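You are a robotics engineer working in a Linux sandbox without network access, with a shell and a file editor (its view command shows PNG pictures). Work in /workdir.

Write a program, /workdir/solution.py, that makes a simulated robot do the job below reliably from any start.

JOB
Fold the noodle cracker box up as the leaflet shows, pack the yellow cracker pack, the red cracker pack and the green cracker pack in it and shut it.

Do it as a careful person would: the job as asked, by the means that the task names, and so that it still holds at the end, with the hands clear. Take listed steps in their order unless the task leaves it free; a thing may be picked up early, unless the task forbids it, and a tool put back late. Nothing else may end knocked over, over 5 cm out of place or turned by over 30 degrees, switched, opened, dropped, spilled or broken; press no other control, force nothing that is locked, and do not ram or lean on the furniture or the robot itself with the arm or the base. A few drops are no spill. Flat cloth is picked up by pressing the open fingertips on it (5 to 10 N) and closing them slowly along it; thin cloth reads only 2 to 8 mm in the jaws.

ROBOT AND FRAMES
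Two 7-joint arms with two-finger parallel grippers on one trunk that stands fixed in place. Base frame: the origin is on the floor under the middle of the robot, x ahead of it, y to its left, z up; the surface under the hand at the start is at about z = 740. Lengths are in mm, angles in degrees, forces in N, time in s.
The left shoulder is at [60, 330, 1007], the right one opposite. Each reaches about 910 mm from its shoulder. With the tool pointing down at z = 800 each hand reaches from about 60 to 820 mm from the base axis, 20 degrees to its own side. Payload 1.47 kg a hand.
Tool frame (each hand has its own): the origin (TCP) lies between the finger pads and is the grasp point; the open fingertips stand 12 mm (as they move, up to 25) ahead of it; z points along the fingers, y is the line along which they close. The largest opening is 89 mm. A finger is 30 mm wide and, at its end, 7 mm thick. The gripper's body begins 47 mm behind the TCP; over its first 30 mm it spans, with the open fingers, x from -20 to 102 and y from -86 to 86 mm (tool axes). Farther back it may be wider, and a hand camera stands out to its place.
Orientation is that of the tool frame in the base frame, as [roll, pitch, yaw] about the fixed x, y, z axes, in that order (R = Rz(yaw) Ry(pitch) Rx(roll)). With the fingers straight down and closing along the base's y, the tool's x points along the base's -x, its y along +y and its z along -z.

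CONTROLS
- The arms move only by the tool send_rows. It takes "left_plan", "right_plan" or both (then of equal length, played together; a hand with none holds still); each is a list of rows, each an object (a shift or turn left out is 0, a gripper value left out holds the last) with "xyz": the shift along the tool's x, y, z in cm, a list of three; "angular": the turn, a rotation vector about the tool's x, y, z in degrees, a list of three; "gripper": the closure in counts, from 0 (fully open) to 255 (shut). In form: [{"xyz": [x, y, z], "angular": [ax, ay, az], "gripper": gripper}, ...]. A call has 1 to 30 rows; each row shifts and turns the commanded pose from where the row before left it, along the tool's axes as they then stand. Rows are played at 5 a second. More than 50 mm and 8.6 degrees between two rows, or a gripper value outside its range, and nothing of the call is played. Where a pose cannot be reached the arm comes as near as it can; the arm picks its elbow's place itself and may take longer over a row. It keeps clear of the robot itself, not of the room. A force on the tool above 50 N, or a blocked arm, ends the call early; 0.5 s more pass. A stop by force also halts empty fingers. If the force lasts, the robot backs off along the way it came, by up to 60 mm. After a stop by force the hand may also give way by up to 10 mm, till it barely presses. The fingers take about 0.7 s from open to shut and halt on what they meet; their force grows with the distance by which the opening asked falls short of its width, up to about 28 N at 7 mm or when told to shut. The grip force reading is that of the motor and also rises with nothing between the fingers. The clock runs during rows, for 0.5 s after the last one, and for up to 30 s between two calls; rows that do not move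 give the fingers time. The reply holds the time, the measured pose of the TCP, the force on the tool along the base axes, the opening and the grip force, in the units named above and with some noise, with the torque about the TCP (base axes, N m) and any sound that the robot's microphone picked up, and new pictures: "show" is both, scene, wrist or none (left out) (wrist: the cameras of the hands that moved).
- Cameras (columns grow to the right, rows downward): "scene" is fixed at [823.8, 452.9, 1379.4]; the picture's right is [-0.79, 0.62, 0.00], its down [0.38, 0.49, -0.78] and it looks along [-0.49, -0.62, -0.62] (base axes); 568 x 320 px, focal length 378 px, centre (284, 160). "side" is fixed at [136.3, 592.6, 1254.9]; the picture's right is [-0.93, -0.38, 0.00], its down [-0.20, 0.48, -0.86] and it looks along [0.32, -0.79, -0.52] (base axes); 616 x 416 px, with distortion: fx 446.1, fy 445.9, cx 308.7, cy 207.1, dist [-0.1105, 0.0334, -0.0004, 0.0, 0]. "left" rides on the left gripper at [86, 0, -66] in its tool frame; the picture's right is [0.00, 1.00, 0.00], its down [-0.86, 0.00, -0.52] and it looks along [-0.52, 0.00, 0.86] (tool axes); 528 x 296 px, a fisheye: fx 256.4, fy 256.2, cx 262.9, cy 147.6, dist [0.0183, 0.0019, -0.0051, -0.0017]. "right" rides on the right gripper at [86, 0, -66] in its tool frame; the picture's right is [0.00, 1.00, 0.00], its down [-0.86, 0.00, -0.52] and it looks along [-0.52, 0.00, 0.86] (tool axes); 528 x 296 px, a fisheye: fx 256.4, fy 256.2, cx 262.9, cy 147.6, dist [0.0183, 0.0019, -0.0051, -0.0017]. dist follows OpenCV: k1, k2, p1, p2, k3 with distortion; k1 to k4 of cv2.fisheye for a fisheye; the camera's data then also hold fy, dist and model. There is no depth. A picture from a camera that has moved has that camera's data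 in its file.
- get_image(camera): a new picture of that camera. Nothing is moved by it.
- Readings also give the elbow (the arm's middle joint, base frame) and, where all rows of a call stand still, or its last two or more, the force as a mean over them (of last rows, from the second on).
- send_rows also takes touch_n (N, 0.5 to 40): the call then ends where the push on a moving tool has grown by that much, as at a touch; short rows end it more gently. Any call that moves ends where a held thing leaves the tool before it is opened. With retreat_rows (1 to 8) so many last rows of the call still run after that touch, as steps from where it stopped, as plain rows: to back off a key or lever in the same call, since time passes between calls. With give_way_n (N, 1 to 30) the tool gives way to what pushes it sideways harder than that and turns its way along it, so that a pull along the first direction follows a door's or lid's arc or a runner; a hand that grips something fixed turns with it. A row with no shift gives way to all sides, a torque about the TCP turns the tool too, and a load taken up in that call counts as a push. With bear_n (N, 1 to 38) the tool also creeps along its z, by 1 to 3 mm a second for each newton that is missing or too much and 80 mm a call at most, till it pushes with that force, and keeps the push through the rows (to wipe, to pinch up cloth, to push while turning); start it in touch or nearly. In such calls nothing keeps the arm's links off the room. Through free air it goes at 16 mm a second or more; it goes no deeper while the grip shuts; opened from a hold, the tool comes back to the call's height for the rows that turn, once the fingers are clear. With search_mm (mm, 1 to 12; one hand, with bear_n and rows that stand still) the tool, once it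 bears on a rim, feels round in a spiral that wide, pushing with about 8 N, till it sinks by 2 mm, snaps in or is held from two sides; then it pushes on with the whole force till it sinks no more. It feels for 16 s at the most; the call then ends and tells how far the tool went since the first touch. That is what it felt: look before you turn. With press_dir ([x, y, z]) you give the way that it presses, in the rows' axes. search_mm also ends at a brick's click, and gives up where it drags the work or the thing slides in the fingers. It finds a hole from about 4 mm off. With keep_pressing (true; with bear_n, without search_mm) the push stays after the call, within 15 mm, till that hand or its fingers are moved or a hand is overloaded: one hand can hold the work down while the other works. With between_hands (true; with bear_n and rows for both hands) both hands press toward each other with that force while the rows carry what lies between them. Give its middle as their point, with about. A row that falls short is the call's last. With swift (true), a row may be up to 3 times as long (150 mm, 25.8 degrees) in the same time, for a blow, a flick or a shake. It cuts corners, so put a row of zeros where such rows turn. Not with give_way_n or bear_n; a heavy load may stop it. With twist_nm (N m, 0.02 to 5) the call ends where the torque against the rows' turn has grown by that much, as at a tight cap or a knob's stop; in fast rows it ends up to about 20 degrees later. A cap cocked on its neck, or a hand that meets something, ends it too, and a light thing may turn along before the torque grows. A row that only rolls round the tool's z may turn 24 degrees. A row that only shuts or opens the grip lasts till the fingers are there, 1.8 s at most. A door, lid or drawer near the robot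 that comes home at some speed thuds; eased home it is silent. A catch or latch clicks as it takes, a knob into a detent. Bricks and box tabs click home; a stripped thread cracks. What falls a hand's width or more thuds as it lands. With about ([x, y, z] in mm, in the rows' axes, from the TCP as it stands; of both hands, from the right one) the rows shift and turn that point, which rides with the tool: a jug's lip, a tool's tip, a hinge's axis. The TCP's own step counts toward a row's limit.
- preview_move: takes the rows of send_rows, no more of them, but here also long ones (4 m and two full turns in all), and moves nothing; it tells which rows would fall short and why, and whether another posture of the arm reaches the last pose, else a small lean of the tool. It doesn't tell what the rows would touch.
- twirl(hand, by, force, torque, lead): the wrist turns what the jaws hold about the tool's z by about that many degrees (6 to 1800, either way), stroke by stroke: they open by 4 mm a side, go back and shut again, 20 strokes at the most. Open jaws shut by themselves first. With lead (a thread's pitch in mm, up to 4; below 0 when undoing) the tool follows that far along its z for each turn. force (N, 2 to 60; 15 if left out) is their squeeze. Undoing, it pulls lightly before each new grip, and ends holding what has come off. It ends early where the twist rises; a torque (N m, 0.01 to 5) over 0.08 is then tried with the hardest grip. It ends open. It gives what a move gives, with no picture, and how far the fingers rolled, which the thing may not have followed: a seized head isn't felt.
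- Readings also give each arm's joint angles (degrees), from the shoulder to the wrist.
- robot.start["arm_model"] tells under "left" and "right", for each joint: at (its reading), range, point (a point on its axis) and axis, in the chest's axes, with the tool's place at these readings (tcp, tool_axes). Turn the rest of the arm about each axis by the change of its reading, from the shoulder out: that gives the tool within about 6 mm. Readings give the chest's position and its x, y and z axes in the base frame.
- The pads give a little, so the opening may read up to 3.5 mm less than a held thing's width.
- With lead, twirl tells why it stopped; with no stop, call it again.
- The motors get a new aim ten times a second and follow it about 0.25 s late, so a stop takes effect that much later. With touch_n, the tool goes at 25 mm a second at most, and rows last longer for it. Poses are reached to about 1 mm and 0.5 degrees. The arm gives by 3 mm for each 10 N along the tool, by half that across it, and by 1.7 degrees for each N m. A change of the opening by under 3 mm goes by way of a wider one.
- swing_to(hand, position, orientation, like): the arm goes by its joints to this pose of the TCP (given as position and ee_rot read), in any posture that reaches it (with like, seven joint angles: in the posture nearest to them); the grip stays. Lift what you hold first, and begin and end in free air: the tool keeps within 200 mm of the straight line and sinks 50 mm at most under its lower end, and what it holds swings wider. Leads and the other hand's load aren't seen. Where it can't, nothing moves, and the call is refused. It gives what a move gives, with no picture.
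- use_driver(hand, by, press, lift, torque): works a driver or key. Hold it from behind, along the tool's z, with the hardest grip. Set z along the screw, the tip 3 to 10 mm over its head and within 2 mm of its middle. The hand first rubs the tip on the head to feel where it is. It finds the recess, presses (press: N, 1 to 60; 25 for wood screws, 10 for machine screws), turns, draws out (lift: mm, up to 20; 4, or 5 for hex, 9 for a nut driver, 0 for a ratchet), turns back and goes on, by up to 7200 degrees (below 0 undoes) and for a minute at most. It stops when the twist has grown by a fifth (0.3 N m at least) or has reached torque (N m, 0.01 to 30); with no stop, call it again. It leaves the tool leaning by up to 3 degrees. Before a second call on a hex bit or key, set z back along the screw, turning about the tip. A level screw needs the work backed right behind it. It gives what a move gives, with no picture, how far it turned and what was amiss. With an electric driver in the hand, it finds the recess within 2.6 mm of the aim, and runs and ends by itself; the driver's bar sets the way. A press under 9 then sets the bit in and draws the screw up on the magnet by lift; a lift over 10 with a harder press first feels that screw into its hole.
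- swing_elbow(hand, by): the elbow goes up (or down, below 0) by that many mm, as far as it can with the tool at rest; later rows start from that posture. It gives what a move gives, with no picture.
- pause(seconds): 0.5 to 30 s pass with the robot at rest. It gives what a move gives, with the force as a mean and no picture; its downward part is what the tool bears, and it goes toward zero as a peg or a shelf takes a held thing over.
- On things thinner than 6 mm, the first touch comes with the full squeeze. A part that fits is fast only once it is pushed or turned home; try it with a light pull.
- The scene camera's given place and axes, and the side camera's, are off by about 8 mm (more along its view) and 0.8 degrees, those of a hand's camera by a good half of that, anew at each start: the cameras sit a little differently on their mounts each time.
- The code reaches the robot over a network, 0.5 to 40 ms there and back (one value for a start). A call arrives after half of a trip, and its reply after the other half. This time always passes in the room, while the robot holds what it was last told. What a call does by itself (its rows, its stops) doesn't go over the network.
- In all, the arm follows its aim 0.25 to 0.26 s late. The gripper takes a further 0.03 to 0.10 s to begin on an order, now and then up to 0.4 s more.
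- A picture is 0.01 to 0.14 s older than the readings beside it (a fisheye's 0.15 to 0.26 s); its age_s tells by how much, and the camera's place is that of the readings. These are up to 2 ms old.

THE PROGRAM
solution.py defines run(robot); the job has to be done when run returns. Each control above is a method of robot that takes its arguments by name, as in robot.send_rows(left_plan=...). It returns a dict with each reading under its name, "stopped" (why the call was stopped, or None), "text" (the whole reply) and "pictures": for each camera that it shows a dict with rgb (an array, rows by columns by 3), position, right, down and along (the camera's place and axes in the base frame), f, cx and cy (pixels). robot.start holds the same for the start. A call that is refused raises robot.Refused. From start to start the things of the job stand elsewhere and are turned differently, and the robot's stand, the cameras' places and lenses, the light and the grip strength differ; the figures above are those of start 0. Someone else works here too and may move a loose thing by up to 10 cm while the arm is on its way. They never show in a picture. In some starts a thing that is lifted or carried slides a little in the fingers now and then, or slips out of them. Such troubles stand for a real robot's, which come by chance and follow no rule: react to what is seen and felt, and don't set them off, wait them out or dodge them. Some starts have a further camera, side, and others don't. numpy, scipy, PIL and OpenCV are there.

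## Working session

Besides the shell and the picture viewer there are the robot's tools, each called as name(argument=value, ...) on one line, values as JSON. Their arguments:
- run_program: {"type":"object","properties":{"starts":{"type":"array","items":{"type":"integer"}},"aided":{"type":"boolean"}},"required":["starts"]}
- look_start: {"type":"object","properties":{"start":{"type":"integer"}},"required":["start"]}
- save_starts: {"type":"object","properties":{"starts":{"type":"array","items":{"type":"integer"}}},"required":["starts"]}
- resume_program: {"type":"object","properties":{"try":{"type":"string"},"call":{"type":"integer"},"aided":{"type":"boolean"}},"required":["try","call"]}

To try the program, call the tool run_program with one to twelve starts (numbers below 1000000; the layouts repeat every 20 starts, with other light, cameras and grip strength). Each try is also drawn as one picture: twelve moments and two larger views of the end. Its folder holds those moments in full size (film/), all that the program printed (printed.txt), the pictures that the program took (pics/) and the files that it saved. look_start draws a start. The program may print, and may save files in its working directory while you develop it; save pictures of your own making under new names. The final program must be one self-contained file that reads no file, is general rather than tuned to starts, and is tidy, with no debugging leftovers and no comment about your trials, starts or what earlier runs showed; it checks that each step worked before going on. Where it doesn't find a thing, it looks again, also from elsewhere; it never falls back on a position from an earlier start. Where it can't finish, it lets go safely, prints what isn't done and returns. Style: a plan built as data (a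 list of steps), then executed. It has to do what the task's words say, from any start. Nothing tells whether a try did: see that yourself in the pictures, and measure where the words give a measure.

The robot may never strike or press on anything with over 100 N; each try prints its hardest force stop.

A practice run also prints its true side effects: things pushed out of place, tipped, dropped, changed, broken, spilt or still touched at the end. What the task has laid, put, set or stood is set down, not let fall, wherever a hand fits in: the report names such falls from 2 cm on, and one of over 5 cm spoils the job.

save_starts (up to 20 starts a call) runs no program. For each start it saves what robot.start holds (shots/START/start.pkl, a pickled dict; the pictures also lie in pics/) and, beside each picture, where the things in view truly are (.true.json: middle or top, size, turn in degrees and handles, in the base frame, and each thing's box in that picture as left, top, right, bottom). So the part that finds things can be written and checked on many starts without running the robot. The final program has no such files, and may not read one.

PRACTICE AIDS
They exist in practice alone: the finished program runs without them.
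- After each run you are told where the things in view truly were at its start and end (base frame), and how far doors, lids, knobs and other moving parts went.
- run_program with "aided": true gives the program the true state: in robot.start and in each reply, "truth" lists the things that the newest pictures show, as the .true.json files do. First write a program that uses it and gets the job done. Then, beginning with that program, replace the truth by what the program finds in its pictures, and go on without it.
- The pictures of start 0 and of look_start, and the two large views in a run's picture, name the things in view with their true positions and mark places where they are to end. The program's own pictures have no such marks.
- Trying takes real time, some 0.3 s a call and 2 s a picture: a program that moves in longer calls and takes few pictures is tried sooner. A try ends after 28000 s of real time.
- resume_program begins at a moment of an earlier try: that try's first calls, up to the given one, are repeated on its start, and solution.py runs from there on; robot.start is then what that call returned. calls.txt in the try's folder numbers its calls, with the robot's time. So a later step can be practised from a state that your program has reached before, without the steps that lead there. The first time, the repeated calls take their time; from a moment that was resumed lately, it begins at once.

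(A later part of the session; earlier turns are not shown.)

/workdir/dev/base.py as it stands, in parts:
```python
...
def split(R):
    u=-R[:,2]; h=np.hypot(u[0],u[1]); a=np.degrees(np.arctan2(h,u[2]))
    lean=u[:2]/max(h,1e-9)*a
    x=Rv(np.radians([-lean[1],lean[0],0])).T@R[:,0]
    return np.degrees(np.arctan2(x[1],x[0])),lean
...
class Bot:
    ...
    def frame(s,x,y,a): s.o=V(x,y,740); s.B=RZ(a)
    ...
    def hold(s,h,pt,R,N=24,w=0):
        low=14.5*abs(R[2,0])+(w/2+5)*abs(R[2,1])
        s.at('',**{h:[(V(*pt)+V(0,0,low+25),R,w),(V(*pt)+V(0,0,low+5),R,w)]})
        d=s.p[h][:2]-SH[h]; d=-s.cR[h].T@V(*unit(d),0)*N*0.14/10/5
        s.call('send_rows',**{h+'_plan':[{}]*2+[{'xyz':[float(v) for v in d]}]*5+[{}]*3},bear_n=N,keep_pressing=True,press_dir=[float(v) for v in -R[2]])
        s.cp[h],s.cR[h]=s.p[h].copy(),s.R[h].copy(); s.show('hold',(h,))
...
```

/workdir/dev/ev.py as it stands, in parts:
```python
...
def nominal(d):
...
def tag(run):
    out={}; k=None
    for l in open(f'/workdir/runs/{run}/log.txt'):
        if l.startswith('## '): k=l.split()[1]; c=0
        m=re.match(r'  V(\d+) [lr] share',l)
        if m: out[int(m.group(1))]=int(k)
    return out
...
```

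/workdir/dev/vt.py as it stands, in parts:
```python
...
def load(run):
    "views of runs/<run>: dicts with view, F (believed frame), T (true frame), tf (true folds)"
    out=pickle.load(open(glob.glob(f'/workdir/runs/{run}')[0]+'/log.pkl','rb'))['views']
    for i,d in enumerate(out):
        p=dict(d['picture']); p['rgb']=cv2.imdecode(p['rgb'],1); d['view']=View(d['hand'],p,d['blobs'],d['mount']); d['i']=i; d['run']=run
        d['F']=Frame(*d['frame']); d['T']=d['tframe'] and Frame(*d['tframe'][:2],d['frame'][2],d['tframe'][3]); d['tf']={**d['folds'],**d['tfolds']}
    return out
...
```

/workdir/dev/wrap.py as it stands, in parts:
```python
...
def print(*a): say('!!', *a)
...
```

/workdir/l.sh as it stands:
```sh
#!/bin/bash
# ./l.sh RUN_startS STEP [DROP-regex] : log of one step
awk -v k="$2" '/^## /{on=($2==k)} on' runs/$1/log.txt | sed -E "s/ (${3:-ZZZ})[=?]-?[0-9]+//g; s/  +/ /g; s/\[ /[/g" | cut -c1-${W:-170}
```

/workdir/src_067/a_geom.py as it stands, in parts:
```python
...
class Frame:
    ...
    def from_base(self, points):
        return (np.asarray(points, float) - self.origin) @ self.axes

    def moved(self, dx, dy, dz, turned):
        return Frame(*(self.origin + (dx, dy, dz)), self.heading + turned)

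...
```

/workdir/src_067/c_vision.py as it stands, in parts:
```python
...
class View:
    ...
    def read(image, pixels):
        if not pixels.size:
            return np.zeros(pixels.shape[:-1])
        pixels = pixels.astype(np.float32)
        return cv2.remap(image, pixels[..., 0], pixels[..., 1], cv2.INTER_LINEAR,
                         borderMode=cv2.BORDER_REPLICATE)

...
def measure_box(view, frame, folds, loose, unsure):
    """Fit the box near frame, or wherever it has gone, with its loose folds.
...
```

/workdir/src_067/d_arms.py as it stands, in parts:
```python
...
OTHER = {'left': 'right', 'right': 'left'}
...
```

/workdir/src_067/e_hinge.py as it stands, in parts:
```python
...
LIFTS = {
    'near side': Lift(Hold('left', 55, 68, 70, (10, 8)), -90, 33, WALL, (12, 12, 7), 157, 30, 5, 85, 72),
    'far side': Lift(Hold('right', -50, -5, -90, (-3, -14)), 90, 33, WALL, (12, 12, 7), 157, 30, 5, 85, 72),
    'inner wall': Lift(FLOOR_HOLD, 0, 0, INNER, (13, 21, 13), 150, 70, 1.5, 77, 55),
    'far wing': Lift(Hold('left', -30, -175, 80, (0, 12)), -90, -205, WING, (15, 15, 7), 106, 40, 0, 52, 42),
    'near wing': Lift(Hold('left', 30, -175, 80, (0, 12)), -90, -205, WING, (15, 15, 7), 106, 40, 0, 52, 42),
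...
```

```bash
cd /workdir && cat dev/ev.py && sed -n 128,220p src/c_vision.py
```

```text
# offline evaluation of measure_box on logged views: python3 dev/ev.py RUNGLOB [where-regex] [-v]
import sys,re,collections,os
from multiprocessing import Pool
exec(open('/workdir/dev/vt.py').read())
SH=dict(zip(['near side','far side','near front ear','far front ear','front wall','wall top','inner wall','near back ear','far back ear','back wall','lid','near wing','far wing','flap'],'NS FS NFE FFE FW WT IW NBE FBE BW LID NW FWG FL'.split()))
def nominal(d):
    "what the reworked program would believe before this view"
    t=d['tf']; f=dict.fromkeys(PANELS,0.); un=d.get('unsure',())
    for n in SH:
        v=t[n] if n not in un else d['folds'][n]
        if 'side' in n: f[n]=90 if v>50 else 0
        elif n.endswith(' ear'): f[n]=88 if v>40 else -35 if t[PANELS[n].parent]>50 else 0
        elif 'wing' in n: f[n]=v if v>80 else 52 if v>35 else 0
        elif n=='flap': f[n]=100 if v>50 else 0
        elif n in('back wall','lid'): f[n]=(v if t['back wall']>70 else {'back wall':33,'lid':20}[n]) if max(t['back wall'],t['lid'],d['folds']['back wall'])>15 else 0
    locked=t['front wall']>80 and t['wall top']>65
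    if locked: f.update({'front wall':90,'wall top':78,'inner wall':102,'near front ear':90,'far front ear':90})
    elif t['front wall']>35: f.update({'front wall':52,'wall top':25,'inner wall':80})
    elif t['front wall']>12: f.update({'front wall':24,'wall top':3,'inner wall':68})
    elif t['inner wall']>45: f.update({'inner wall':77,'wall top':3})
    for n in SH:
        if f[n]==0 and 5<t[n]<35 and n in d['fresh'] and n not in ('wall top','back wall','lid') and not locked: f[n]=15
    loose=sorted(n for n in SH if f[n] and (n in d['loose'] or n in un) and not(locked and n in('near side','far side','near front ear','far front ear','wall top','inner wall')))
    return f,loose
def tag(run):
    out={}; k=None
    for l in open(f'/workdir/runs/{run}/log.txt'):
        if l.startswith('## '): k=l.split()[1]; c=0
        m=re.match(r'  V(\d+) [lr] share',l)
        if m: out[int(m.group(1))]=int(k)
    return out
def one(run):
    try: D=load(run)
    except Exception: return []
    tg=tag(run); res=[]
    for d in D:
        if 'unsure' not in d or d['mount'] is None or d['T'] is None: continue
        k=tg.get(d['i'],-1); key=f"{k:02d}{d['hand'][0]}{'*' if d['unsure'] else ' '}"
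        if not re.search(PAT,key) or (k==16 and run[:3]=='051'): continue
        f,loose=nominal(d); un=[n for n in d['unsure'] if n in loose and n!='back wall']; t0=time.time()
        fit=measure_box(d['view'],d['F'].moved(*JIT*np.random.RandomState(d['i']).randn(2),0,0),f,loose,un)
        e=np.r_[d['T'].from_base(fit.frame.origin)[:2],wrap(fit.frame.heading-d['T'].heading)]
        res.append((key,run,d['i'],e,fit.share,fit.count,{n:(fit.folds[n],d['tf'][n],n in d['fresh']) for n in un},time.time()-t0))
    return res
if __name__=='__main__':
    runs=[os.path.basename(r) for g in sys.argv[1].split(',') for r in sorted(glob.glob(f'/workdir/runs/{g}_start*'))]
    PAT=sys.argv[2] if len(sys.argv)>2 else ''; JIT=float(os.environ.get('JIT',0)); cv2.setNumThreads(1)
    R=sum(Pool(2).map(one,runs),[]); G=collections.defaultdict(list)
    for r in R: G[r[0]].append(r)
    for k in sorted(G) if '-q' not in sys.argv else ():
        g=G[k]; e=np.array([r[3] for r in g]); s=np.array([r[4] for r in g]); fe=[v[0]-v[1] for r in g for v in r[6].values()]
        print(k,f'n{len(g):3d} mean',e.mean(0).round(1),'max',abs(e).max(0).round(1),f'share {s.min():.2f}/{np.median(s):.2f} cnt{min(r[5] for r in g)} {max(r[7] for r in g):.1f}s',f'fold {min(fe):.0f}..{max(fe):.0f}' if fe else '')
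    e=np.array([r[3] for r in R]); print('ALL',len(R),'rms',np.sqrt((e**2).mean(0)),'>2.5:',(abs(e[:,:2]).max(1)>2.5).sum(),'>4:',(abs(e[:,:2]).max(1)>4).sum(),'share<.6:',sum(r[4]<.6 for r in R),'mean share',np.mean([r[4] for r in R]).round(3),'fold>7:',sum(abs(v[0]-v[1])>7 for r in R for v in r[6].values()))
    if '-v' in sys.argv:
        for r in R:
            if abs(r[3][:2]).max()>3 or abs(r[3][2])>1.5 or r[4]<0.6 or any(abs(v[0]-v[1])>7 for v in r[6].values()): print(r[0],r[1],r[2],r[3].round(1),f'{r[4]:.2f} n{r[5]}',' '.join(f"{SH[n]}{v[0]:.0f}({v[1]:.0f}{'' if v[2] else '?'})" for n,v in r[6].items()))
    along = pixels_of(EDGE_POINT + EDGE_TANGENT) - pixels
    normals = unit(along)[:, ::-1] * (1, -1)
    normals *= np.sign(np.sum(normals * (pixels_of(EDGE_POINT + across) - pixels), axis=1))[:, None]
    covered = np.cumsum(np.linalg.norm(along, axis=1) * EDGE_SPACING * usable)
    usable &= np.diff(covered // 4, prepend=-1) > 0

    outer, normals = np.isinf(behind[usable]), normals[usable]
    lit = outer & (axes[:, 2, 2] * np.sign(to_eye[:, 2]) > 0.5)[usable]
    falls = view.find_steps(view.pale, pixels_of(face)[usable], normals, reach)
    rises = view.find_steps(view.pale, pixels_of(rim)[usable], -normals, reach)
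    strength = [contrast * np.exp(-0.5 * (offsets / (reach + 1)) ** 2) for offsets, contrast in (falls, rises)]
    rising = np.where(lit, 0, strength[1]) > strength[0]
    local = np.where(rising[:, None], rim[usable], face[usable])
    pixels = view.project(frame.to_base(on_panels(placed, EDGE_PANEL[usable], local)))
    return Edges(EDGE_PANEL[usable], local, pixels, normals, np.where(rising, -rises[0], falls[0]),
                 np.where(rising, rises[1], falls[1]) > LEAST_STEP, outer)


Fit = namedtuple('Fit', 'frame folds share count')


def fit_box(views, frame, folds, play, mounts=None, reaches=(12, 7, 4, 2.5, 2.5)):
    """Fit the box's place, the folds that have play and, if given, the cameras' mounts."""
    hands = sorted({view.hand for view in views}) if mounts else []
    spread = np.r_[30, 30, 8, list(play.values()), [4, 4, 4, 0.5, 0.5, 0.5] * len(hands)]
    values, known = np.zeros(len(spread)), 3 + len(play)

    def changed(values):
        for view in views if hands else ():
            view.set_mount(values[known:].reshape(-1, 6)[hands.index(view.hand)])
        return (frame.moved(*values[:2], 0, values[2]),
                {**folds, **{name: folds[name] + v for name, v in zip(play, values[3:])}})

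    def residuals(values):
        new_frame, new_folds = changed(values)
        placed, errors = place_panels(new_folds), []
        for view, edges in zip(views, matches):
            pixels = view.project(new_frame.to_base(on_panels(placed, edges.panels, edges.local)))
            errors.append(np.sum((pixels - edges.pixels) * edges.normals, axis=1) - edges.offsets)
        return np.concatenate(errors)[found]

    for reach in reaches:
        now = changed(values)
        matches = [match_edges(view, *now, reach) for view in views]
        found = np.concatenate([edges.found for edges in matches])
        outer = np.concatenate([edges.outer for edges in matches])
        if found.sum() < 20:
            return Fit(frame, folds, 0, 0)
        values = solve(residuals, values, spread, 0.6 * reach)
    if mounts:
        mounts.update(zip(hands, values[known:].reshape(-1, 6)))
    count = np.sum(abs(residuals(values)) < 1.5)
    return Fit(*changed(values), count / np.sum(outer | found), count)


def slopes_of(image, blur):
    image = cv2.GaussianBlur(image, (0, 0), blur)
    return cv2.Sobel(image, cv2.CV_32F, 1, 0) / 8, cv2.Sobel(image, cv2.CV_32F, 0, 1) / 8


def search_box(view, frame, folds, reach, headings):
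    """The likeliest place of the box within reach of frame, by its outline on the table."""
    cell, half = 4, 360
    plane = frame.origin + Z * CARD
    image, valid = view.from_above(np.log(view.pale + 10), plane, reach + half, cell)
    gx, gy = slopes_of(image, 1)
    gain = cv2.erode(valid.astype(np.float32), np.ones((5, 5))) / (np.hypot(gx, gy) + 0.08)
    gx, gy = gx * gain, gy * gain
    placed, best = place_panels(folds), (-np.inf, frame)
    for heading in headings:
        turned = frame.moved(0, 0, 0, heading)
        shape = np.zeros((2 * half // cell + 1,) * 2, np.float32)
        for name, (axes, offset) in placed.items():
            rays = turned.to_base(BORDERS[name][0] @ axes.T + offset) - view.eye
            shadow = view.eye + rays * ((plane[2] - view.eye[2]) / np.minimum(rays[:, 2:], -20))
            cv2.fillConvexPoly(shape, np.int32(np.round((shadow - plane + half)[:, :2] / cell)), 1)
        sx, sy = slopes_of(shape, 1.5)
        score = (cv2.matchTemplate(gx, sx, cv2.TM_CCORR) + cv2.matchTemplate(gy, sy, cv2.TM_CCORR))
        _, top, _, (column, row) = cv2.minMaxLoc(score)
        if top > best[0]:
            best = top, turned.moved(column * cell - reach, row * cell - reach, 0, 0)
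    return best[1]


def support(view, frame, folds):
    """How well the picture bears out the box at these folds; no step in it counts twice."""
    edges = match_edges(view, frame, folds, 3)
    steps = (edges.pixels + edges.normals * edges.offsets[:, None])[edges.found]
    crowd = np.sum(np.linalg.norm(steps[:, None] - steps, axis=-1) < 3.5, axis=1)
    gain = (1 - (edges.offsets[edges.found] / 2.2) ** 2) / crowd
    return gain.sum() - np.where(edges.outer, 0.7, 0.2)[~edges.found].sum()
```

```bash
cd /workdir && grep -h BAD runs/067_start{25,44,54}/log.txt | cut -c1-140; W=150 ./l.sh 067_start28 1 | head -24; grep -h ELBOW runs/067_*/log.txt | grep -o '^ *[0-9]* *[0-9]* [a-z_:0-9]*\|ELBOW.*' | paste - - | awk '{print $3,$6,$7,$8,$9}' | sort | paste - - -
```

```text
  V18 l share 0.72 n89 0.5s err[ 1.3 -5.2]-0.8 BAD
  V25 l share 0.82 n146 0.2s err[1.3 5.3]0.0 BAD
  V19 l share 0.80 n113 0.5s err[ 1.4 -5.1]-0.4 FS*85(84) BAD
## 1 slide the blank to where both hands reach it call 8 t 7 frame [488.8 -139.1 740. ] 4.9 box[11.2 0.2]-1 
 9 10 slide_blank:1188 L[-145. 296.1 241.7] F[0.2 -1.1 0.2] w0 R[-86.9 -83.8 240.2] F[-0.2 -0.2 -0.7] w0 box[11.2 0.2]-1 
 10 12 slide_blank:1188 L[-134. 227.3 171.4] F[-0.5 -0.1 0.1] w0 R[30.8 -125.1 173.1] F[0.5 -0.8 -0.7] w0 box[11.2 0.2]-1 
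 11 14 slide_blank:1188 L[-122.4 159.7 104. ] F[-0.4 0. 0.4] w0 R[147.3 -164. 103.4] F[-1. -0.6 0. ] w0 box[11.2 0.2]-1 
 12 16 slide_blank:1189 L[-123.3 159.5 7.6] F[0.8 -0.2 0.9] w0 R[147.9 -162.6 6.4] F[-0.2 -0.1 0.4] w0 box[11.2 0.2]-1 
 13 17 slide_blank:1192 L[-122.9 159.2 2.4] F[0.2 -0.5 -0.3] w0 R[146.5 -165. 3.7] F[0.2 -0.4 0.4] w0 box[11.2 0.2]-1 
 14 18 slide_blank:1192 L[-122.8 159.1 2.5] F[-0.7 -0.2 0.3] w0 R[146.7 -165.1 2.4] F[0.4 -0. 0.9] w0 box[11.2 0.2]-1 
 15 18 slide_blank:1192 L[-122.1 159.9 0.3] F[-0.6 0.2 -0.2] w0 R[146.8 -165. 1.6] F[0.2 0.1 0.1] w0 box[11.2 0.2]-1 
 16 19 slide_blank:1192 L[-122.3 159.9 0.4] F[0.6 -0.5 0.1] w0 R[146.8 -165.2 -0.1] F[-0.2 0.6 1.6] w0 box[11.2 0.2]-1 
 17 20 slide_blank:1192 L[-122.3 159.9 0.4] F[0.4 0.7 0.1] w0 R[146.8 -165.2 -0.1] F[-1. -0.3 3.3] w0 box[11.2 0.2]-1 
 18 22 slide_blank:1201 L[-111.2 147.7 2.6] F[-1.5 0.3 1.8] w0 R[123.1 -155.9 -0. ] F[3.1 -2.9 3.5] w0 box[0.2 0.1]-1 
 19 25 slide_blank:1209 L[-112. 147.9 2.5] F[1. 3.2 7.7] w0 R[123.1 -154.3 -0.1] F[3.3 -1.7 0.6] w0 box[8.8 8.6]-5 
 20 26 slide_blank:1210 L[-113.3 149.3 4.6] F[-0.3 0.9 -0.8] w0 R[128.1 -157.7 3.4] F[0.6 -0.1 -0.5] w0 box[8.9 9.6]-4 
 21 27 slide_blank:1211 L[-113.7 150.2 101.1] F[0.5 -0.3 0.4] w0 R[125.8 -156.5 97.9] F[0.8 0. 0. ] w0 box[8.9 9.6]-4 
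 22 28 slide_blank:1212 L[-114. 150.4 100.9] F[-0.3 0.2 0.1] w0 R[126.4 -156.5 97.8] F[0.1 -0. 0. ] w0 box[8.9 9.6]-4 
 23 29 slide_blank:1213 L[0.9 131.2 150.2] F[1.7 -0.2 -0.1] w0 box[8.9 9.6]-4 
 24 31 find_box:1029 R[3.3 -122.5 190.8] F[-0.3 -0.9 0.8] w0 box[8.9 9.6]-4 
 25 31 find_box:1029 R[3.5 -122.6 190.6] F[-0.1 -0. 0.1] w0 box[8.9 9.6]-4 
 V2 r share 1.00 n123 0.1s err[-4.6 8.7]0.1
 27 33 find_box:1029 R[-1.6 -120. 241.3] F[0.3 0.5 0.2] w0 box[4.5 -8.8]-0 
 V3 r share 1.00 n123 0.1s err[-3.9 10.3]0.1
 29 35 slide_blank:1188 L[-123.8 159.5 101.5] F[-0.3 -0.6 -0.5] w0 R[148.6 -162.3 104.3] F[0.5 0.4 0.6] w0 box[3.9 -10.3]-0 
 30 36 slide_blank:1189 L[-124.4 158.3 6.9] F[-0.4 -0.4 -0.6] w0 R[147.8 -163.1 7.5] F[0.2 0.1 0. ] w0 box[3.9 -10.3]-0 
 31 37 slide_blank:1192 L[-121.4 159.2 3.8] F[-0.1 0. 0.2] w0 R[144.8 -164.5 2.9] F[-0.2 -0.3 -0.4] w0 box[3.9 -10.3]-0 
find_box:1029 -447   	raise_elbow:786 -449   	raise_elbow:786 -461   
swing:774 -449   	swing:774 -449   	swing:774 -453   
swing:774 -453   	swing:774 -454   	swing:774 -457   
swing:774 -460   	swing:774 -461   	swing:774 -473   
swing:774 -479   	swing:774 -504   	swing:774 -510   
swing:777 -449   	swing:777 -453   	swing:777 -457   
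swing:777 -461   	swing:777 -479   	swing:777 -510   
```

```bash
cd /workdir && cat > dev/ev2.py <<'E'
# wrong-prior test of measure_box on the fold_panel views: python3 dev/ev2.py
exec(open('/workdir/dev/ev.py').read().split("def one(run)")[0])
STEP={3:'near side',4:'far side',7:'inner wall',13:'far wing',14:'near wing',15:'flap'}
def one(run):
    D=load(run); tg=tag(run); res=[]
    for d in D:
        k=tg.get(d['i'],-1)
        if k not in STEP or 'unsure' not in d or d['T'] is None: continue
        n=STEP[k]; t=d['tf'][n]
        if n not in d['fresh'] or t<2 or d['hand']!=OTHER[LIFTS[n].hold.hand] or d['picture']['position'][2]>1000: continue
        d['unsure']=(); f,loose=nominal(d)
        for prior in (15,45,LIFTS[n].rest):
            if abs(prior-t)<12: continue
            ff={**f,n:prior}; t0=time.time()
            fit=measure_box(d['view'],d['T'].moved(*1.5*np.random.RandomState(d['i']).randn(2),0,0),ff,sorted({*loose,n}),[n])
            e=d['T'].from_base(fit.frame.origin)[:2]
            res.append((n,run,d['i'],prior,t,fit.folds[n],abs(e).max(),time.time()-t0))
    return res
if __name__=='__main__':
    cv2.setNumThreads(1)
    R=sum(Pool(2).map(one,['067_start51','067_start25','067_start44','067_start54','067_start28','067_start38']),[])
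    for n in STEP.values():
        g=[r for r in R if r[0]==n]; bad=[r for r in g if abs(r[4]-r[5])>10 or r[6]>4]
        print(n,len(g),'bad',len(bad),' '.join(f"{r[3]}>{r[5]:.0f}({r[4]:.0f})e{r[6]:.0f}" for r in bad[:12]))
    print(max(r[7] for r in R))
E
time python3 dev/ev2.py; W=150 ./l.sh 067_start28 1 | sed -n '25,34p'
```

```text
 32 38 slide_blank:1192 L[-121.5 159.2 1.1] F[0.2 -0.4 0.5] w0 R[144.7 -164.4 2.5] F[-1.9 0.4 3. ] w0 box[3.9 -10.3]-0 
 33 39 slide_blank:1192 L[-121.8 159.3 2.4] F[0.2 -0.4 -0.7] w0 R[145.9 -164.5 2.5] F[-0.7 0.6 3.9] w0 box[4.9 -10.3]-0 
!! Could not slide the blank to where both hands reach it: the fingertips do not find the table.
 34 40 withdraw:1090 R[145.2 -165.4 98.9] F[-0.1 -0.4 -0.4] w0 box[4.9 -10.3]-0 
 35 41 withdraw:1090 L[-122.7 160.6 100.4] F[-0.1 -0.1 -0.1] w0 box[4.9 -10.3]-0 
 36 44 clear_hands:1117 L[0.7 128.7 148.4] F[0.7 -0.7 0.3] w0 R[-20.8 -218.1 150.8] F[0.9 -0.2 0.6] w0 box[4.9 -10.3]-0 
 37 46 clear_hands:1117 L[0.7 128.6 148.4] F[1.3 0.4 0.2] w0 R[-19.2 -219.5 151. ] F[0.2 0.4 0.4] w0 box[4.9 -10.3]-0 
 38 48 clear_hands:1117 L[0.7 128.7 148.4] F[-1. -0.2 0.1] w0 R[-19.6 -219.5 150.8] F[-0.3 0.6 0.5] w0 box[4.9 -10.3]-0 
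 39 50 clear_hands:1117 L[0.7 128.6 148.4] F[-0.3 0.5 -0.5] w0 R[-19.4 -219.1 150.6] F[0.1 -0.8 0. ] w0 box[4.9 -10.3]-0 
 40 51 find_box:1029 L[29.5 81. 189.6] F[-0.3 -0.2 0.9] w60 box[4.9 -10.3]-0 multiprocessing.pool.RemoteTraceback: 
"""
Traceback (most recent call last):
  File "/workdir/dev/ev2.py", line 10, in one
    if n not in d['fresh'] or t<2 or d['hand']!=OTHER[LIFTS[n].hold.hand] or d['picture']['position'][2]>1000: continue
                                                ^^^^^
NameError: name 'OTHER' is not defined
"""

The above exception was the direct cause of the following exception:

Traceback (most recent call last):
  File "/workdir/dev/ev2.py", line 21, in <module>
    R=sum(Pool(2).map(one,['067_start51','067_start25','067_start44','067_start54','067_start28','067_start38']),[])
          ~~~~~~~~~~~^^^^^^^^^^^^^^^^^^^^^^^^^^^^^^^^^^^^^^^^^^^^^^^^^^^^^^^^^^^^^^^^^^^^^^^^^^^^^^^^^^^^^^^^^^^
NameError: name 'OTHER' is not defined

real	0m1.987s
user	0m2.001s
sys	0m0.730s
```

```bash
cd /workdir && sed -i "s/^STEP=/exec(open('\/workdir\/src\/d_arms.py').read()); exec(open('\/workdir\/src\/e_hinge.py').read())\nSTEP=/" dev/ev2.py && time python3 dev/ev2.py; python3 dev/ev.py 067 '' -v | awk '/^ALL/{p=1} p' | cut -c1-100 | head -40
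```

```text
near side 26 bad 0 
far side 24 bad 9 45>-1(14)e2 45>76(13)e4 85>6(13)e5 45>5(15)e3 85>0(15)e2 45>76(14)e3 85>6(14)e5 45>76(15)e3 85>76(15)e3
inner wall 51 bad 10 15>15(38)e1 15>27(38)e5 15>30(38)e4 15>30(38)e5 15>27(38)e5 15>27(38)e4 15>30(38)e4 15>30(38)e4 15>88(77)e2 77>77(6)e3
far wing 15 bad 0 
near wing 15 bad 1 52>22(12)e2
flap 20 bad 0 
2.1012353897094727
ALL 587 rms [1.11 1.75 0.43] >2.5: 40 >4: 15 share<.6: 1 mean share 0.896 fold>7: 4
04l  067_start25 18 [ 1.3 -3.9 -0.8] 0.75 n92 
06l  067_start25 22 [-0.4 -3.1 -0.5] 0.94 n101 
15r* 067_start25 48 [ 3.1  0.3 -0.9] 0.95 n129 FL97(100)
03r* 067_start27 14 [ 3.  -1.4  1.2] 0.75 n80 NS90(85)
07l* 067_start27 24 [-0.5  1.3  0.2] 0.97 n115 IW84(76)
07l* 067_start28 27 [0.3 2.  0.1] 0.93 n118 IW88(77)
03r* 067_start30 14 [ 4.1 -0.   1. ] 0.79 n84 NS86(84)
04l  067_start30 16 [-1.2 -4.2  0.4] 0.74 n82 
04l* 067_start30 17 [-3.4  0.4  0.6] 0.80 n104 FS88(85)
07l* 067_start30 24 [-1.   0.4  0.2] 0.99 n116 IW84(76)
04l  067_start38 15 [ 0.3  3.6 -0.2] 0.88 n85 
04l* 067_start43 21 [ 1.  -3.5 -0.3] 0.75 n107 FS85(85)
06l* 067_start43 25 [-1.4 -3.3 -0.4] 0.86 n96 NFE87(88)
07l  067_start51 25 [-0.2 -3.1 -0.6] 0.73 n153 
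07l* 067_start51 28 [-3.8 -9.2 -0.6] 0.71 n60 
07l  067_start51 29 [-3.6 -8.2 -0.4] 0.61 n56 
07l  067_start51 30 [-3.2 -9.6 -0. ] 0.75 n65 
07l  067_start51 31 [-4.  -9.5 -0.1] 0.69 n59 
07l* 067_start51 35 [ -1.6 -10.2   0.4] 0.66 n81 
07l  067_start51 36 [-3.6 -8.4 -0.4] 0.67 n56 
07l  067_start51 37 [-3.2 -8.8 -0.5] 0.59 n55 
07l  067_start51 38 [-2.7 -8.4  0. ] 0.72 n63 
07l* 067_start51 40 [-3.9 -9.3 -0.4] 0.63 n52 
07l* 067_start51 42 [-1.6 -9.6  0.5] 0.73 n90 
07l  067_start51 43 [-2.4 -9.1 -0.2] 0.71 n60 
07l  067_start51 44 [-3.8 -9.3 -0.2] 0.68 n63 
07l  067_start51 45 [-3.3 -9.1 -0.1] 0.70 n61 
04l  067_start54 18 [ 1.2 -3.5  0.3] 0.71 n83 
04l* 067_start54 19 [-3.8  0.2 -0.9] 0.80 n102 FS90(84)
07l* 067_start54 26 [-0.7  1.4  0.2] 0.97 n123 IW84(76)
04l  067_start57 17 [-1.4  3.2 -0.8] 0.90 n96 
07l* 067_start57 25 [-3.1 -2.4 -0.2] 0.92 n58 IW77(77)
real	2m28.866s
user	4m20.186s
sys	0m1.537s
```

```bash
cd /workdir; ls; cat mk.sh; wc -l src/*.py
```

```text
__pycache__
dev
l.sh
log.txt
mk.sh
mkx.sh
pics
r.sh
runs
s.sh
shots
solution.py
src
src_052
src_053
src_055
src_056
src_057
src_067
start0
#!/bin/bash
# ./mk.sh            final build;   ./mk.sh dev CRUTCH LAST ATTEMPTS [RESUME]
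cd /workdir; python3 - "$@" <<'P'
import sys,glob
s='\n'.join(open(f).read().rstrip('\n')+'\n' for f in sorted(glob.glob('src/*.py')))
a=sys.argv[1:]
if a: s+=f"\nCRUTCH, LAST, ATTEMPTS, RESUME = {a[1]}, {a[2]}, {a[3]}, '{a[4] if len(a)>4 else ''}'\n"+open('dev/wrap.py').read()
open('solution.py','w').write(s); compile(s,'solution.py','exec'); print(len(s.splitlines()),'lines')
P
   87 src/a_geom.py
  115 src/b_model.py
  355 src/c_vision.py
  263 src/d_arms.py
  126 src/e_hinge.py
  716 src/f_job.py
   59 src/g_plan.py
 1721 total
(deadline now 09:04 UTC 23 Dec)
flap 172+4s -> rest 100; wing 159+3s -> 93. reverse bending >14deg loses set. 033 call 340 = wings 93/97 + flap 100, flat. Pushing the lid corner with virgin BW folds LID only (BW 16). -> raise BW by pinching the near wing.
wing pinch raise works (e21; BW rest 36). box shoots away if unbraced at phi=65 -> L must press on front wall's top corner all the way. 036 call 360 = BW creased, R behind lid, L pinching
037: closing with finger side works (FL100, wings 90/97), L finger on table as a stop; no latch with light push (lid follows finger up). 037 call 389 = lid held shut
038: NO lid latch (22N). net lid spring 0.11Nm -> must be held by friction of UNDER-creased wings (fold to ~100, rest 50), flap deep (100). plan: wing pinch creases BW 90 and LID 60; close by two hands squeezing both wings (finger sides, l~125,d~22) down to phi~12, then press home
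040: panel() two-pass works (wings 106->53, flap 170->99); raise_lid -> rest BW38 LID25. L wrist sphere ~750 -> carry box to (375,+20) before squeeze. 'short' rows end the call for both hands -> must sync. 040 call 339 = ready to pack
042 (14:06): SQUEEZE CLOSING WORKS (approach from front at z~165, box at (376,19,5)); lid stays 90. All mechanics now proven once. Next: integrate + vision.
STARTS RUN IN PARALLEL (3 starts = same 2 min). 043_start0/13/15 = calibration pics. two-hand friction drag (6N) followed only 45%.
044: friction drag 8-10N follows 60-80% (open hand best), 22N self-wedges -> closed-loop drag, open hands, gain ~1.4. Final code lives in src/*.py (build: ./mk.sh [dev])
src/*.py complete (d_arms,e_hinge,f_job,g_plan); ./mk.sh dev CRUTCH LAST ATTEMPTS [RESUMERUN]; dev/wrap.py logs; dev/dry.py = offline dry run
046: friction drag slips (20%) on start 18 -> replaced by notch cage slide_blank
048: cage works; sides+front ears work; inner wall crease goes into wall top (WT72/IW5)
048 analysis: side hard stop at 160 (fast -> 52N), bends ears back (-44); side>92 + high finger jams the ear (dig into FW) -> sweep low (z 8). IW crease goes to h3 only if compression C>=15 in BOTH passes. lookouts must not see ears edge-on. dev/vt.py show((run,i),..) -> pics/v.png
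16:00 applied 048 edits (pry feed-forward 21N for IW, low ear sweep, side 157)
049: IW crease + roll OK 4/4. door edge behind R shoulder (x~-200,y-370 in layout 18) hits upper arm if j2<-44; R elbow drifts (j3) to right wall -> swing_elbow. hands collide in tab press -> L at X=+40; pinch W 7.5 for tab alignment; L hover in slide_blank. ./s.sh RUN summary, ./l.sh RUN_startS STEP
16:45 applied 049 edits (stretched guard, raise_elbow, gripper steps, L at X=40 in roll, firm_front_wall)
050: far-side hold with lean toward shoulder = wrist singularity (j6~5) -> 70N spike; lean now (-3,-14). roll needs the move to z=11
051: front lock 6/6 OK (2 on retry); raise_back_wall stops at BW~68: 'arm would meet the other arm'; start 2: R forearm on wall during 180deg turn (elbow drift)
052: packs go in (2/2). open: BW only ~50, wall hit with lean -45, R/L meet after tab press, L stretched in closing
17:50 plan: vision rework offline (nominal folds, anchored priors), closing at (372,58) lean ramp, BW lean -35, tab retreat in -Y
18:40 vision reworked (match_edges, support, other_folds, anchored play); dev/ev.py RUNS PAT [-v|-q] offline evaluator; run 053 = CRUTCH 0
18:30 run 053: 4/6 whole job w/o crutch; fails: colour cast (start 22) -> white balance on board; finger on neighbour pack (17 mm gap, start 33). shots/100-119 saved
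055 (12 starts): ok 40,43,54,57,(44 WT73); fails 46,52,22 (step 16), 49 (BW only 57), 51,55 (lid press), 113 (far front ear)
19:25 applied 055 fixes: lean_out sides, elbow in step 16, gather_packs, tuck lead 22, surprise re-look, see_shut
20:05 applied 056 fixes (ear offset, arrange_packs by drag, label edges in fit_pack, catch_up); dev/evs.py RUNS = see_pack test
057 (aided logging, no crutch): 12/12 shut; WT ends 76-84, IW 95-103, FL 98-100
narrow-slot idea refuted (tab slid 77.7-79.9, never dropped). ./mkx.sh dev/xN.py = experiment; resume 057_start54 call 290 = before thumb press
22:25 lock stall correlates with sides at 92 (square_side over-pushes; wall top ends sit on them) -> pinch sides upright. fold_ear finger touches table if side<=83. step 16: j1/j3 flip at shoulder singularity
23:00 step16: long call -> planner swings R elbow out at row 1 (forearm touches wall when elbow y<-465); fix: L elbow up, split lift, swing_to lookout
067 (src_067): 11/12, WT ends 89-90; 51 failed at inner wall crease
```

```bash
cd /workdir; cat src/a_geom.py src/b_model.py
```

```text
"""Fold a FEFCO 0426 box from its flat blank, pack three cracker packs and shut it.

Lengths are in mm, angles in degrees, forces in N.  Most places are given in
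the box frame: origin under the middle of the floor panel, on the table; Y
toward the front wall, X toward the far side wall, Z up.
"""
import re
from collections import namedtuple

import cv2
import numpy as np
from scipy.spatial.transform import Rotation


class Trouble(Exception):
    """A step did not work."""


# --------------------------------------------------------------- geometry

def vec(*values):
    return np.array(values, float)


X, Y, Z = np.eye(3)


def unit(v):
    return v / np.maximum(np.linalg.norm(v, axis=-1, keepdims=True), 1e-9)


def sin(a):
    return np.sin(np.radians(a))


def cos(a):
    return np.cos(np.radians(a))


def wrap(a, period=360):
    return (a + period / 2) % period - period / 2


def bearing(v):
    return np.degrees(np.arctan2(v[1], v[0]))


def turn(rotvec):
    return Rotation.from_rotvec(rotvec, degrees=True).as_matrix()


def rotvec(matrix):
    return Rotation.from_matrix(matrix).as_rotvec(degrees=True)


def ori(camera, lean=(0, 0)):
    """Fingers down, the hand's camera toward this azimuth, its body leaning this way."""
    return turn([-lean[1], lean[0], 0]) @ turn(Z * camera) @ np.diag([1., -1, -1])


def azimuth_and_lean(axes):
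    """The inverse of ori."""
    up = -axes[:, 2]
    lean = unit(up[:2]) * np.degrees(np.arccos(min(up[2], 1)))
    return bearing(turn([-lean[1], lean[0], 0]).T @ axes[:, 0]), lean


class Frame:
    """A place on the table with a heading."""

    def __init__(self, x, y, z, heading):
        self.origin, self.heading, self.axes = vec(x, y, z), heading, turn(Z * heading)

    def to_base(self, points):
        return self.origin + np.asarray(points, float) @ self.axes.T

    def from_base(self, points):
        return (np.asarray(points, float) - self.origin) @ self.axes

    def moved(self, dx, dy, dz, turned):
        return Frame(*(self.origin + (dx, dy, dz)), self.heading + turned)

    def gap(self, other):
        """How far a point of the box may lie from its place in the other frame."""
        turned = np.radians(abs(wrap(self.heading - other.heading)))
        return np.linalg.norm((self.origin - other.origin)[:2]) + 130 * turned


# --------------------------------------------------------------- the box

CARD = 3.0                      # thickness of the board
SIDE_X, FRONT_Y = 101.5, 86.5   # the floor's creases
WALL = 48.3                     # height of the sides, the front and the back wall
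TOP_Y, INNER_Y = 134.8, 141.9   # the creases of the wall top
INNER = 46.3                    # height of the inner wall, without its tabs
EAR_Y = 83.3                    # the creases of the ears
LID_X, LID_Y, FLAP_Y = 97.0, -134.8, -297.7
WING, FLAP = 40.4, 40.7
PACK, LABEL = vec(125, 52, 20), 29    # a pack, and the band round its middle
PACK_COLOURS = ('yellow', 'red', 'green')

Panel = namedtuple('Panel', 'parent crease out outline')


def strip(half_width, y0, y1):
    return [(-half_width, y0), (half_width, y0), (half_width, y1), (-half_width, y1)]


def make_panels():
    """Each panel of the flat blank: a point on its crease, the way out from it, its outline."""
    panels = {
        'floor': Panel(None, None, None, strip(SIDE_X, -FRONT_Y, FRONT_Y)),
        'front wall': Panel('floor', Y * FRONT_Y, Y, strip(SIDE_X, FRONT_Y, TOP_Y)),
        'wall top': Panel('front wall', Y * TOP_Y, Y, strip(98.8, TOP_Y, INNER_Y)),
        'inner wall': Panel('wall top', Y * INNER_Y, Y,
                            [(-98.8, INNER_Y), (98.8, INNER_Y),
                             (96.2, INNER_Y + INNER), (-96.2, INNER_Y + INNER)]),
        'back wall': Panel('floor', -Y * FRONT_Y, -Y, strip(SIDE_X, LID_Y, -FRONT_Y)),
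        'lid': Panel('back wall', Y * LID_Y, -Y, strip(LID_X, FLAP_Y, LID_Y)),
        'flap': Panel('lid', Y * FLAP_Y, -Y,
                      [(-93, FLAP_Y), (93, FLAP_Y), (82, FLAP_Y - FLAP), (-82, FLAP_Y - FLAP)]),
    }
    rim = SIDE_X + WALL
    wing = [(0, 6), (10.5, 9.5), (21, 18), (32.5, 33.5), (WING, 49.5), (WING, 142), (0, 157.3)]
    shapes = [
        ('side', 'floor', (SIDE_X, 0), (1, 0),
         [(SIDE_X, -EAR_Y), (rim, -EAR_Y), (rim, EAR_Y), (SIDE_X, EAR_Y)]),
        ('front ear', '{} side', (0, EAR_Y), (0, 1),
         [(105, EAR_Y), (rim, EAR_Y), (147, 126.5), (136.5, 143.2), (105, 143.2)]),
        ('back ear', '{} side', (0, -EAR_Y), (0, -1),
         [(105, -EAR_Y), (rim, -EAR_Y), (146.7, -122), (137.5, -139.3), (105, -139.3)]),
        ('wing', 'lid', (LID_X, 0), (1, 0), [(LID_X + d, LID_Y - s) for d, s in wing]),
    ]
    for which, sign in (('near', -1), ('far', 1)):
        for name, parent, crease, out, outline in shapes:
            panels[f'{which} {name}'] = Panel(
                parent.format(which), vec(sign * crease[0], crease[1], 0),
                vec(sign * out[0], out[1], 0), [(sign * x, y) for x, y in outline])
    return panels


PANELS = make_panels()


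def place_panels(folds):
    """Where each panel's middle plane lies in the box frame, as axes and offset."""
    placed = {}
    for name, panel in PANELS.items():
        if panel.parent is None:
            placed[name] = np.eye(3), Z * CARD / 2
        else:
            axes, offset = placed[panel.parent]
            fold = turn(np.cross(panel.out, Z) * folds[name])
            placed[name] = axes @ fold, offset + axes @ (panel.crease - fold @ panel.crease)
    return placed


def borders(name):
    """The straight borders of a panel: start, end and outward normal."""
    corners = np.array([(x, y, 0.) for x, y in PANELS[name].outline])
    starts, ends = corners, np.roll(corners, -1, axis=0)
    normals = unit(np.cross(ends - starts, Z))
    normals *= np.sign(np.sum(normals * (starts - corners.mean(0)), axis=1))[:, None]
    return starts, ends, normals


BORDERS = {name: borders(name) for name in PANELS}


def sample_borders(spacing):
    """Points along all borders: panel number, place, outward normal, whether it is a cut edge."""
    rows = []
    for number, name in enumerate(PANELS):
        creases = [p for n, p in PANELS.items() if p.parent and name in (n, p.parent)]
        for start, end, normal in zip(*BORDERS[name]):
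            cut = not any(abs(normal @ p.out) > 0.999 and abs((start - p.crease) @ p.out) < 0.1
                          for p in creases)
            count = max(1, int(np.linalg.norm(end - start) / spacing))
            rows += [(number, start + (end - start) * (i + 0.5) / count, normal, cut)
                     for i in range(count)]
    return [np.array(column) for column in zip(*rows)]


EDGE_SPACING = 6
EDGE_PANEL, EDGE_POINT, EDGE_NORMAL, EDGE_CUT = sample_borders(EDGE_SPACING)
EDGE_TANGENT = np.cross(Z, EDGE_NORMAL)


def board_depth(placed, eye, points):
    """How far along each ray from the eye through a point the board is first met (1: at it)."""
    nearest = np.full(len(points), np.inf)
    for name, (axes, offset) in placed.items():
        start, rays = (eye - offset) @ axes, (points - eye) @ axes
        corners, _, normals = BORDERS[name]
        normals = np.vstack([normals, Z, -Z])
        limits = np.r_[np.sum(corners * normals[:-2], axis=1), CARD / 2, CARD / 2] - normals @ start
        rates = rays @ normals.T + 1e-9
        enters = np.where(rates < 0, limits / rates, 0).max(axis=1)
        leaves = np.where(rates > 0, limits / rates, np.inf).min(axis=1)
        nearest = np.where(enters < leaves, np.minimum(nearest, enters), nearest)
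    return nearest
```

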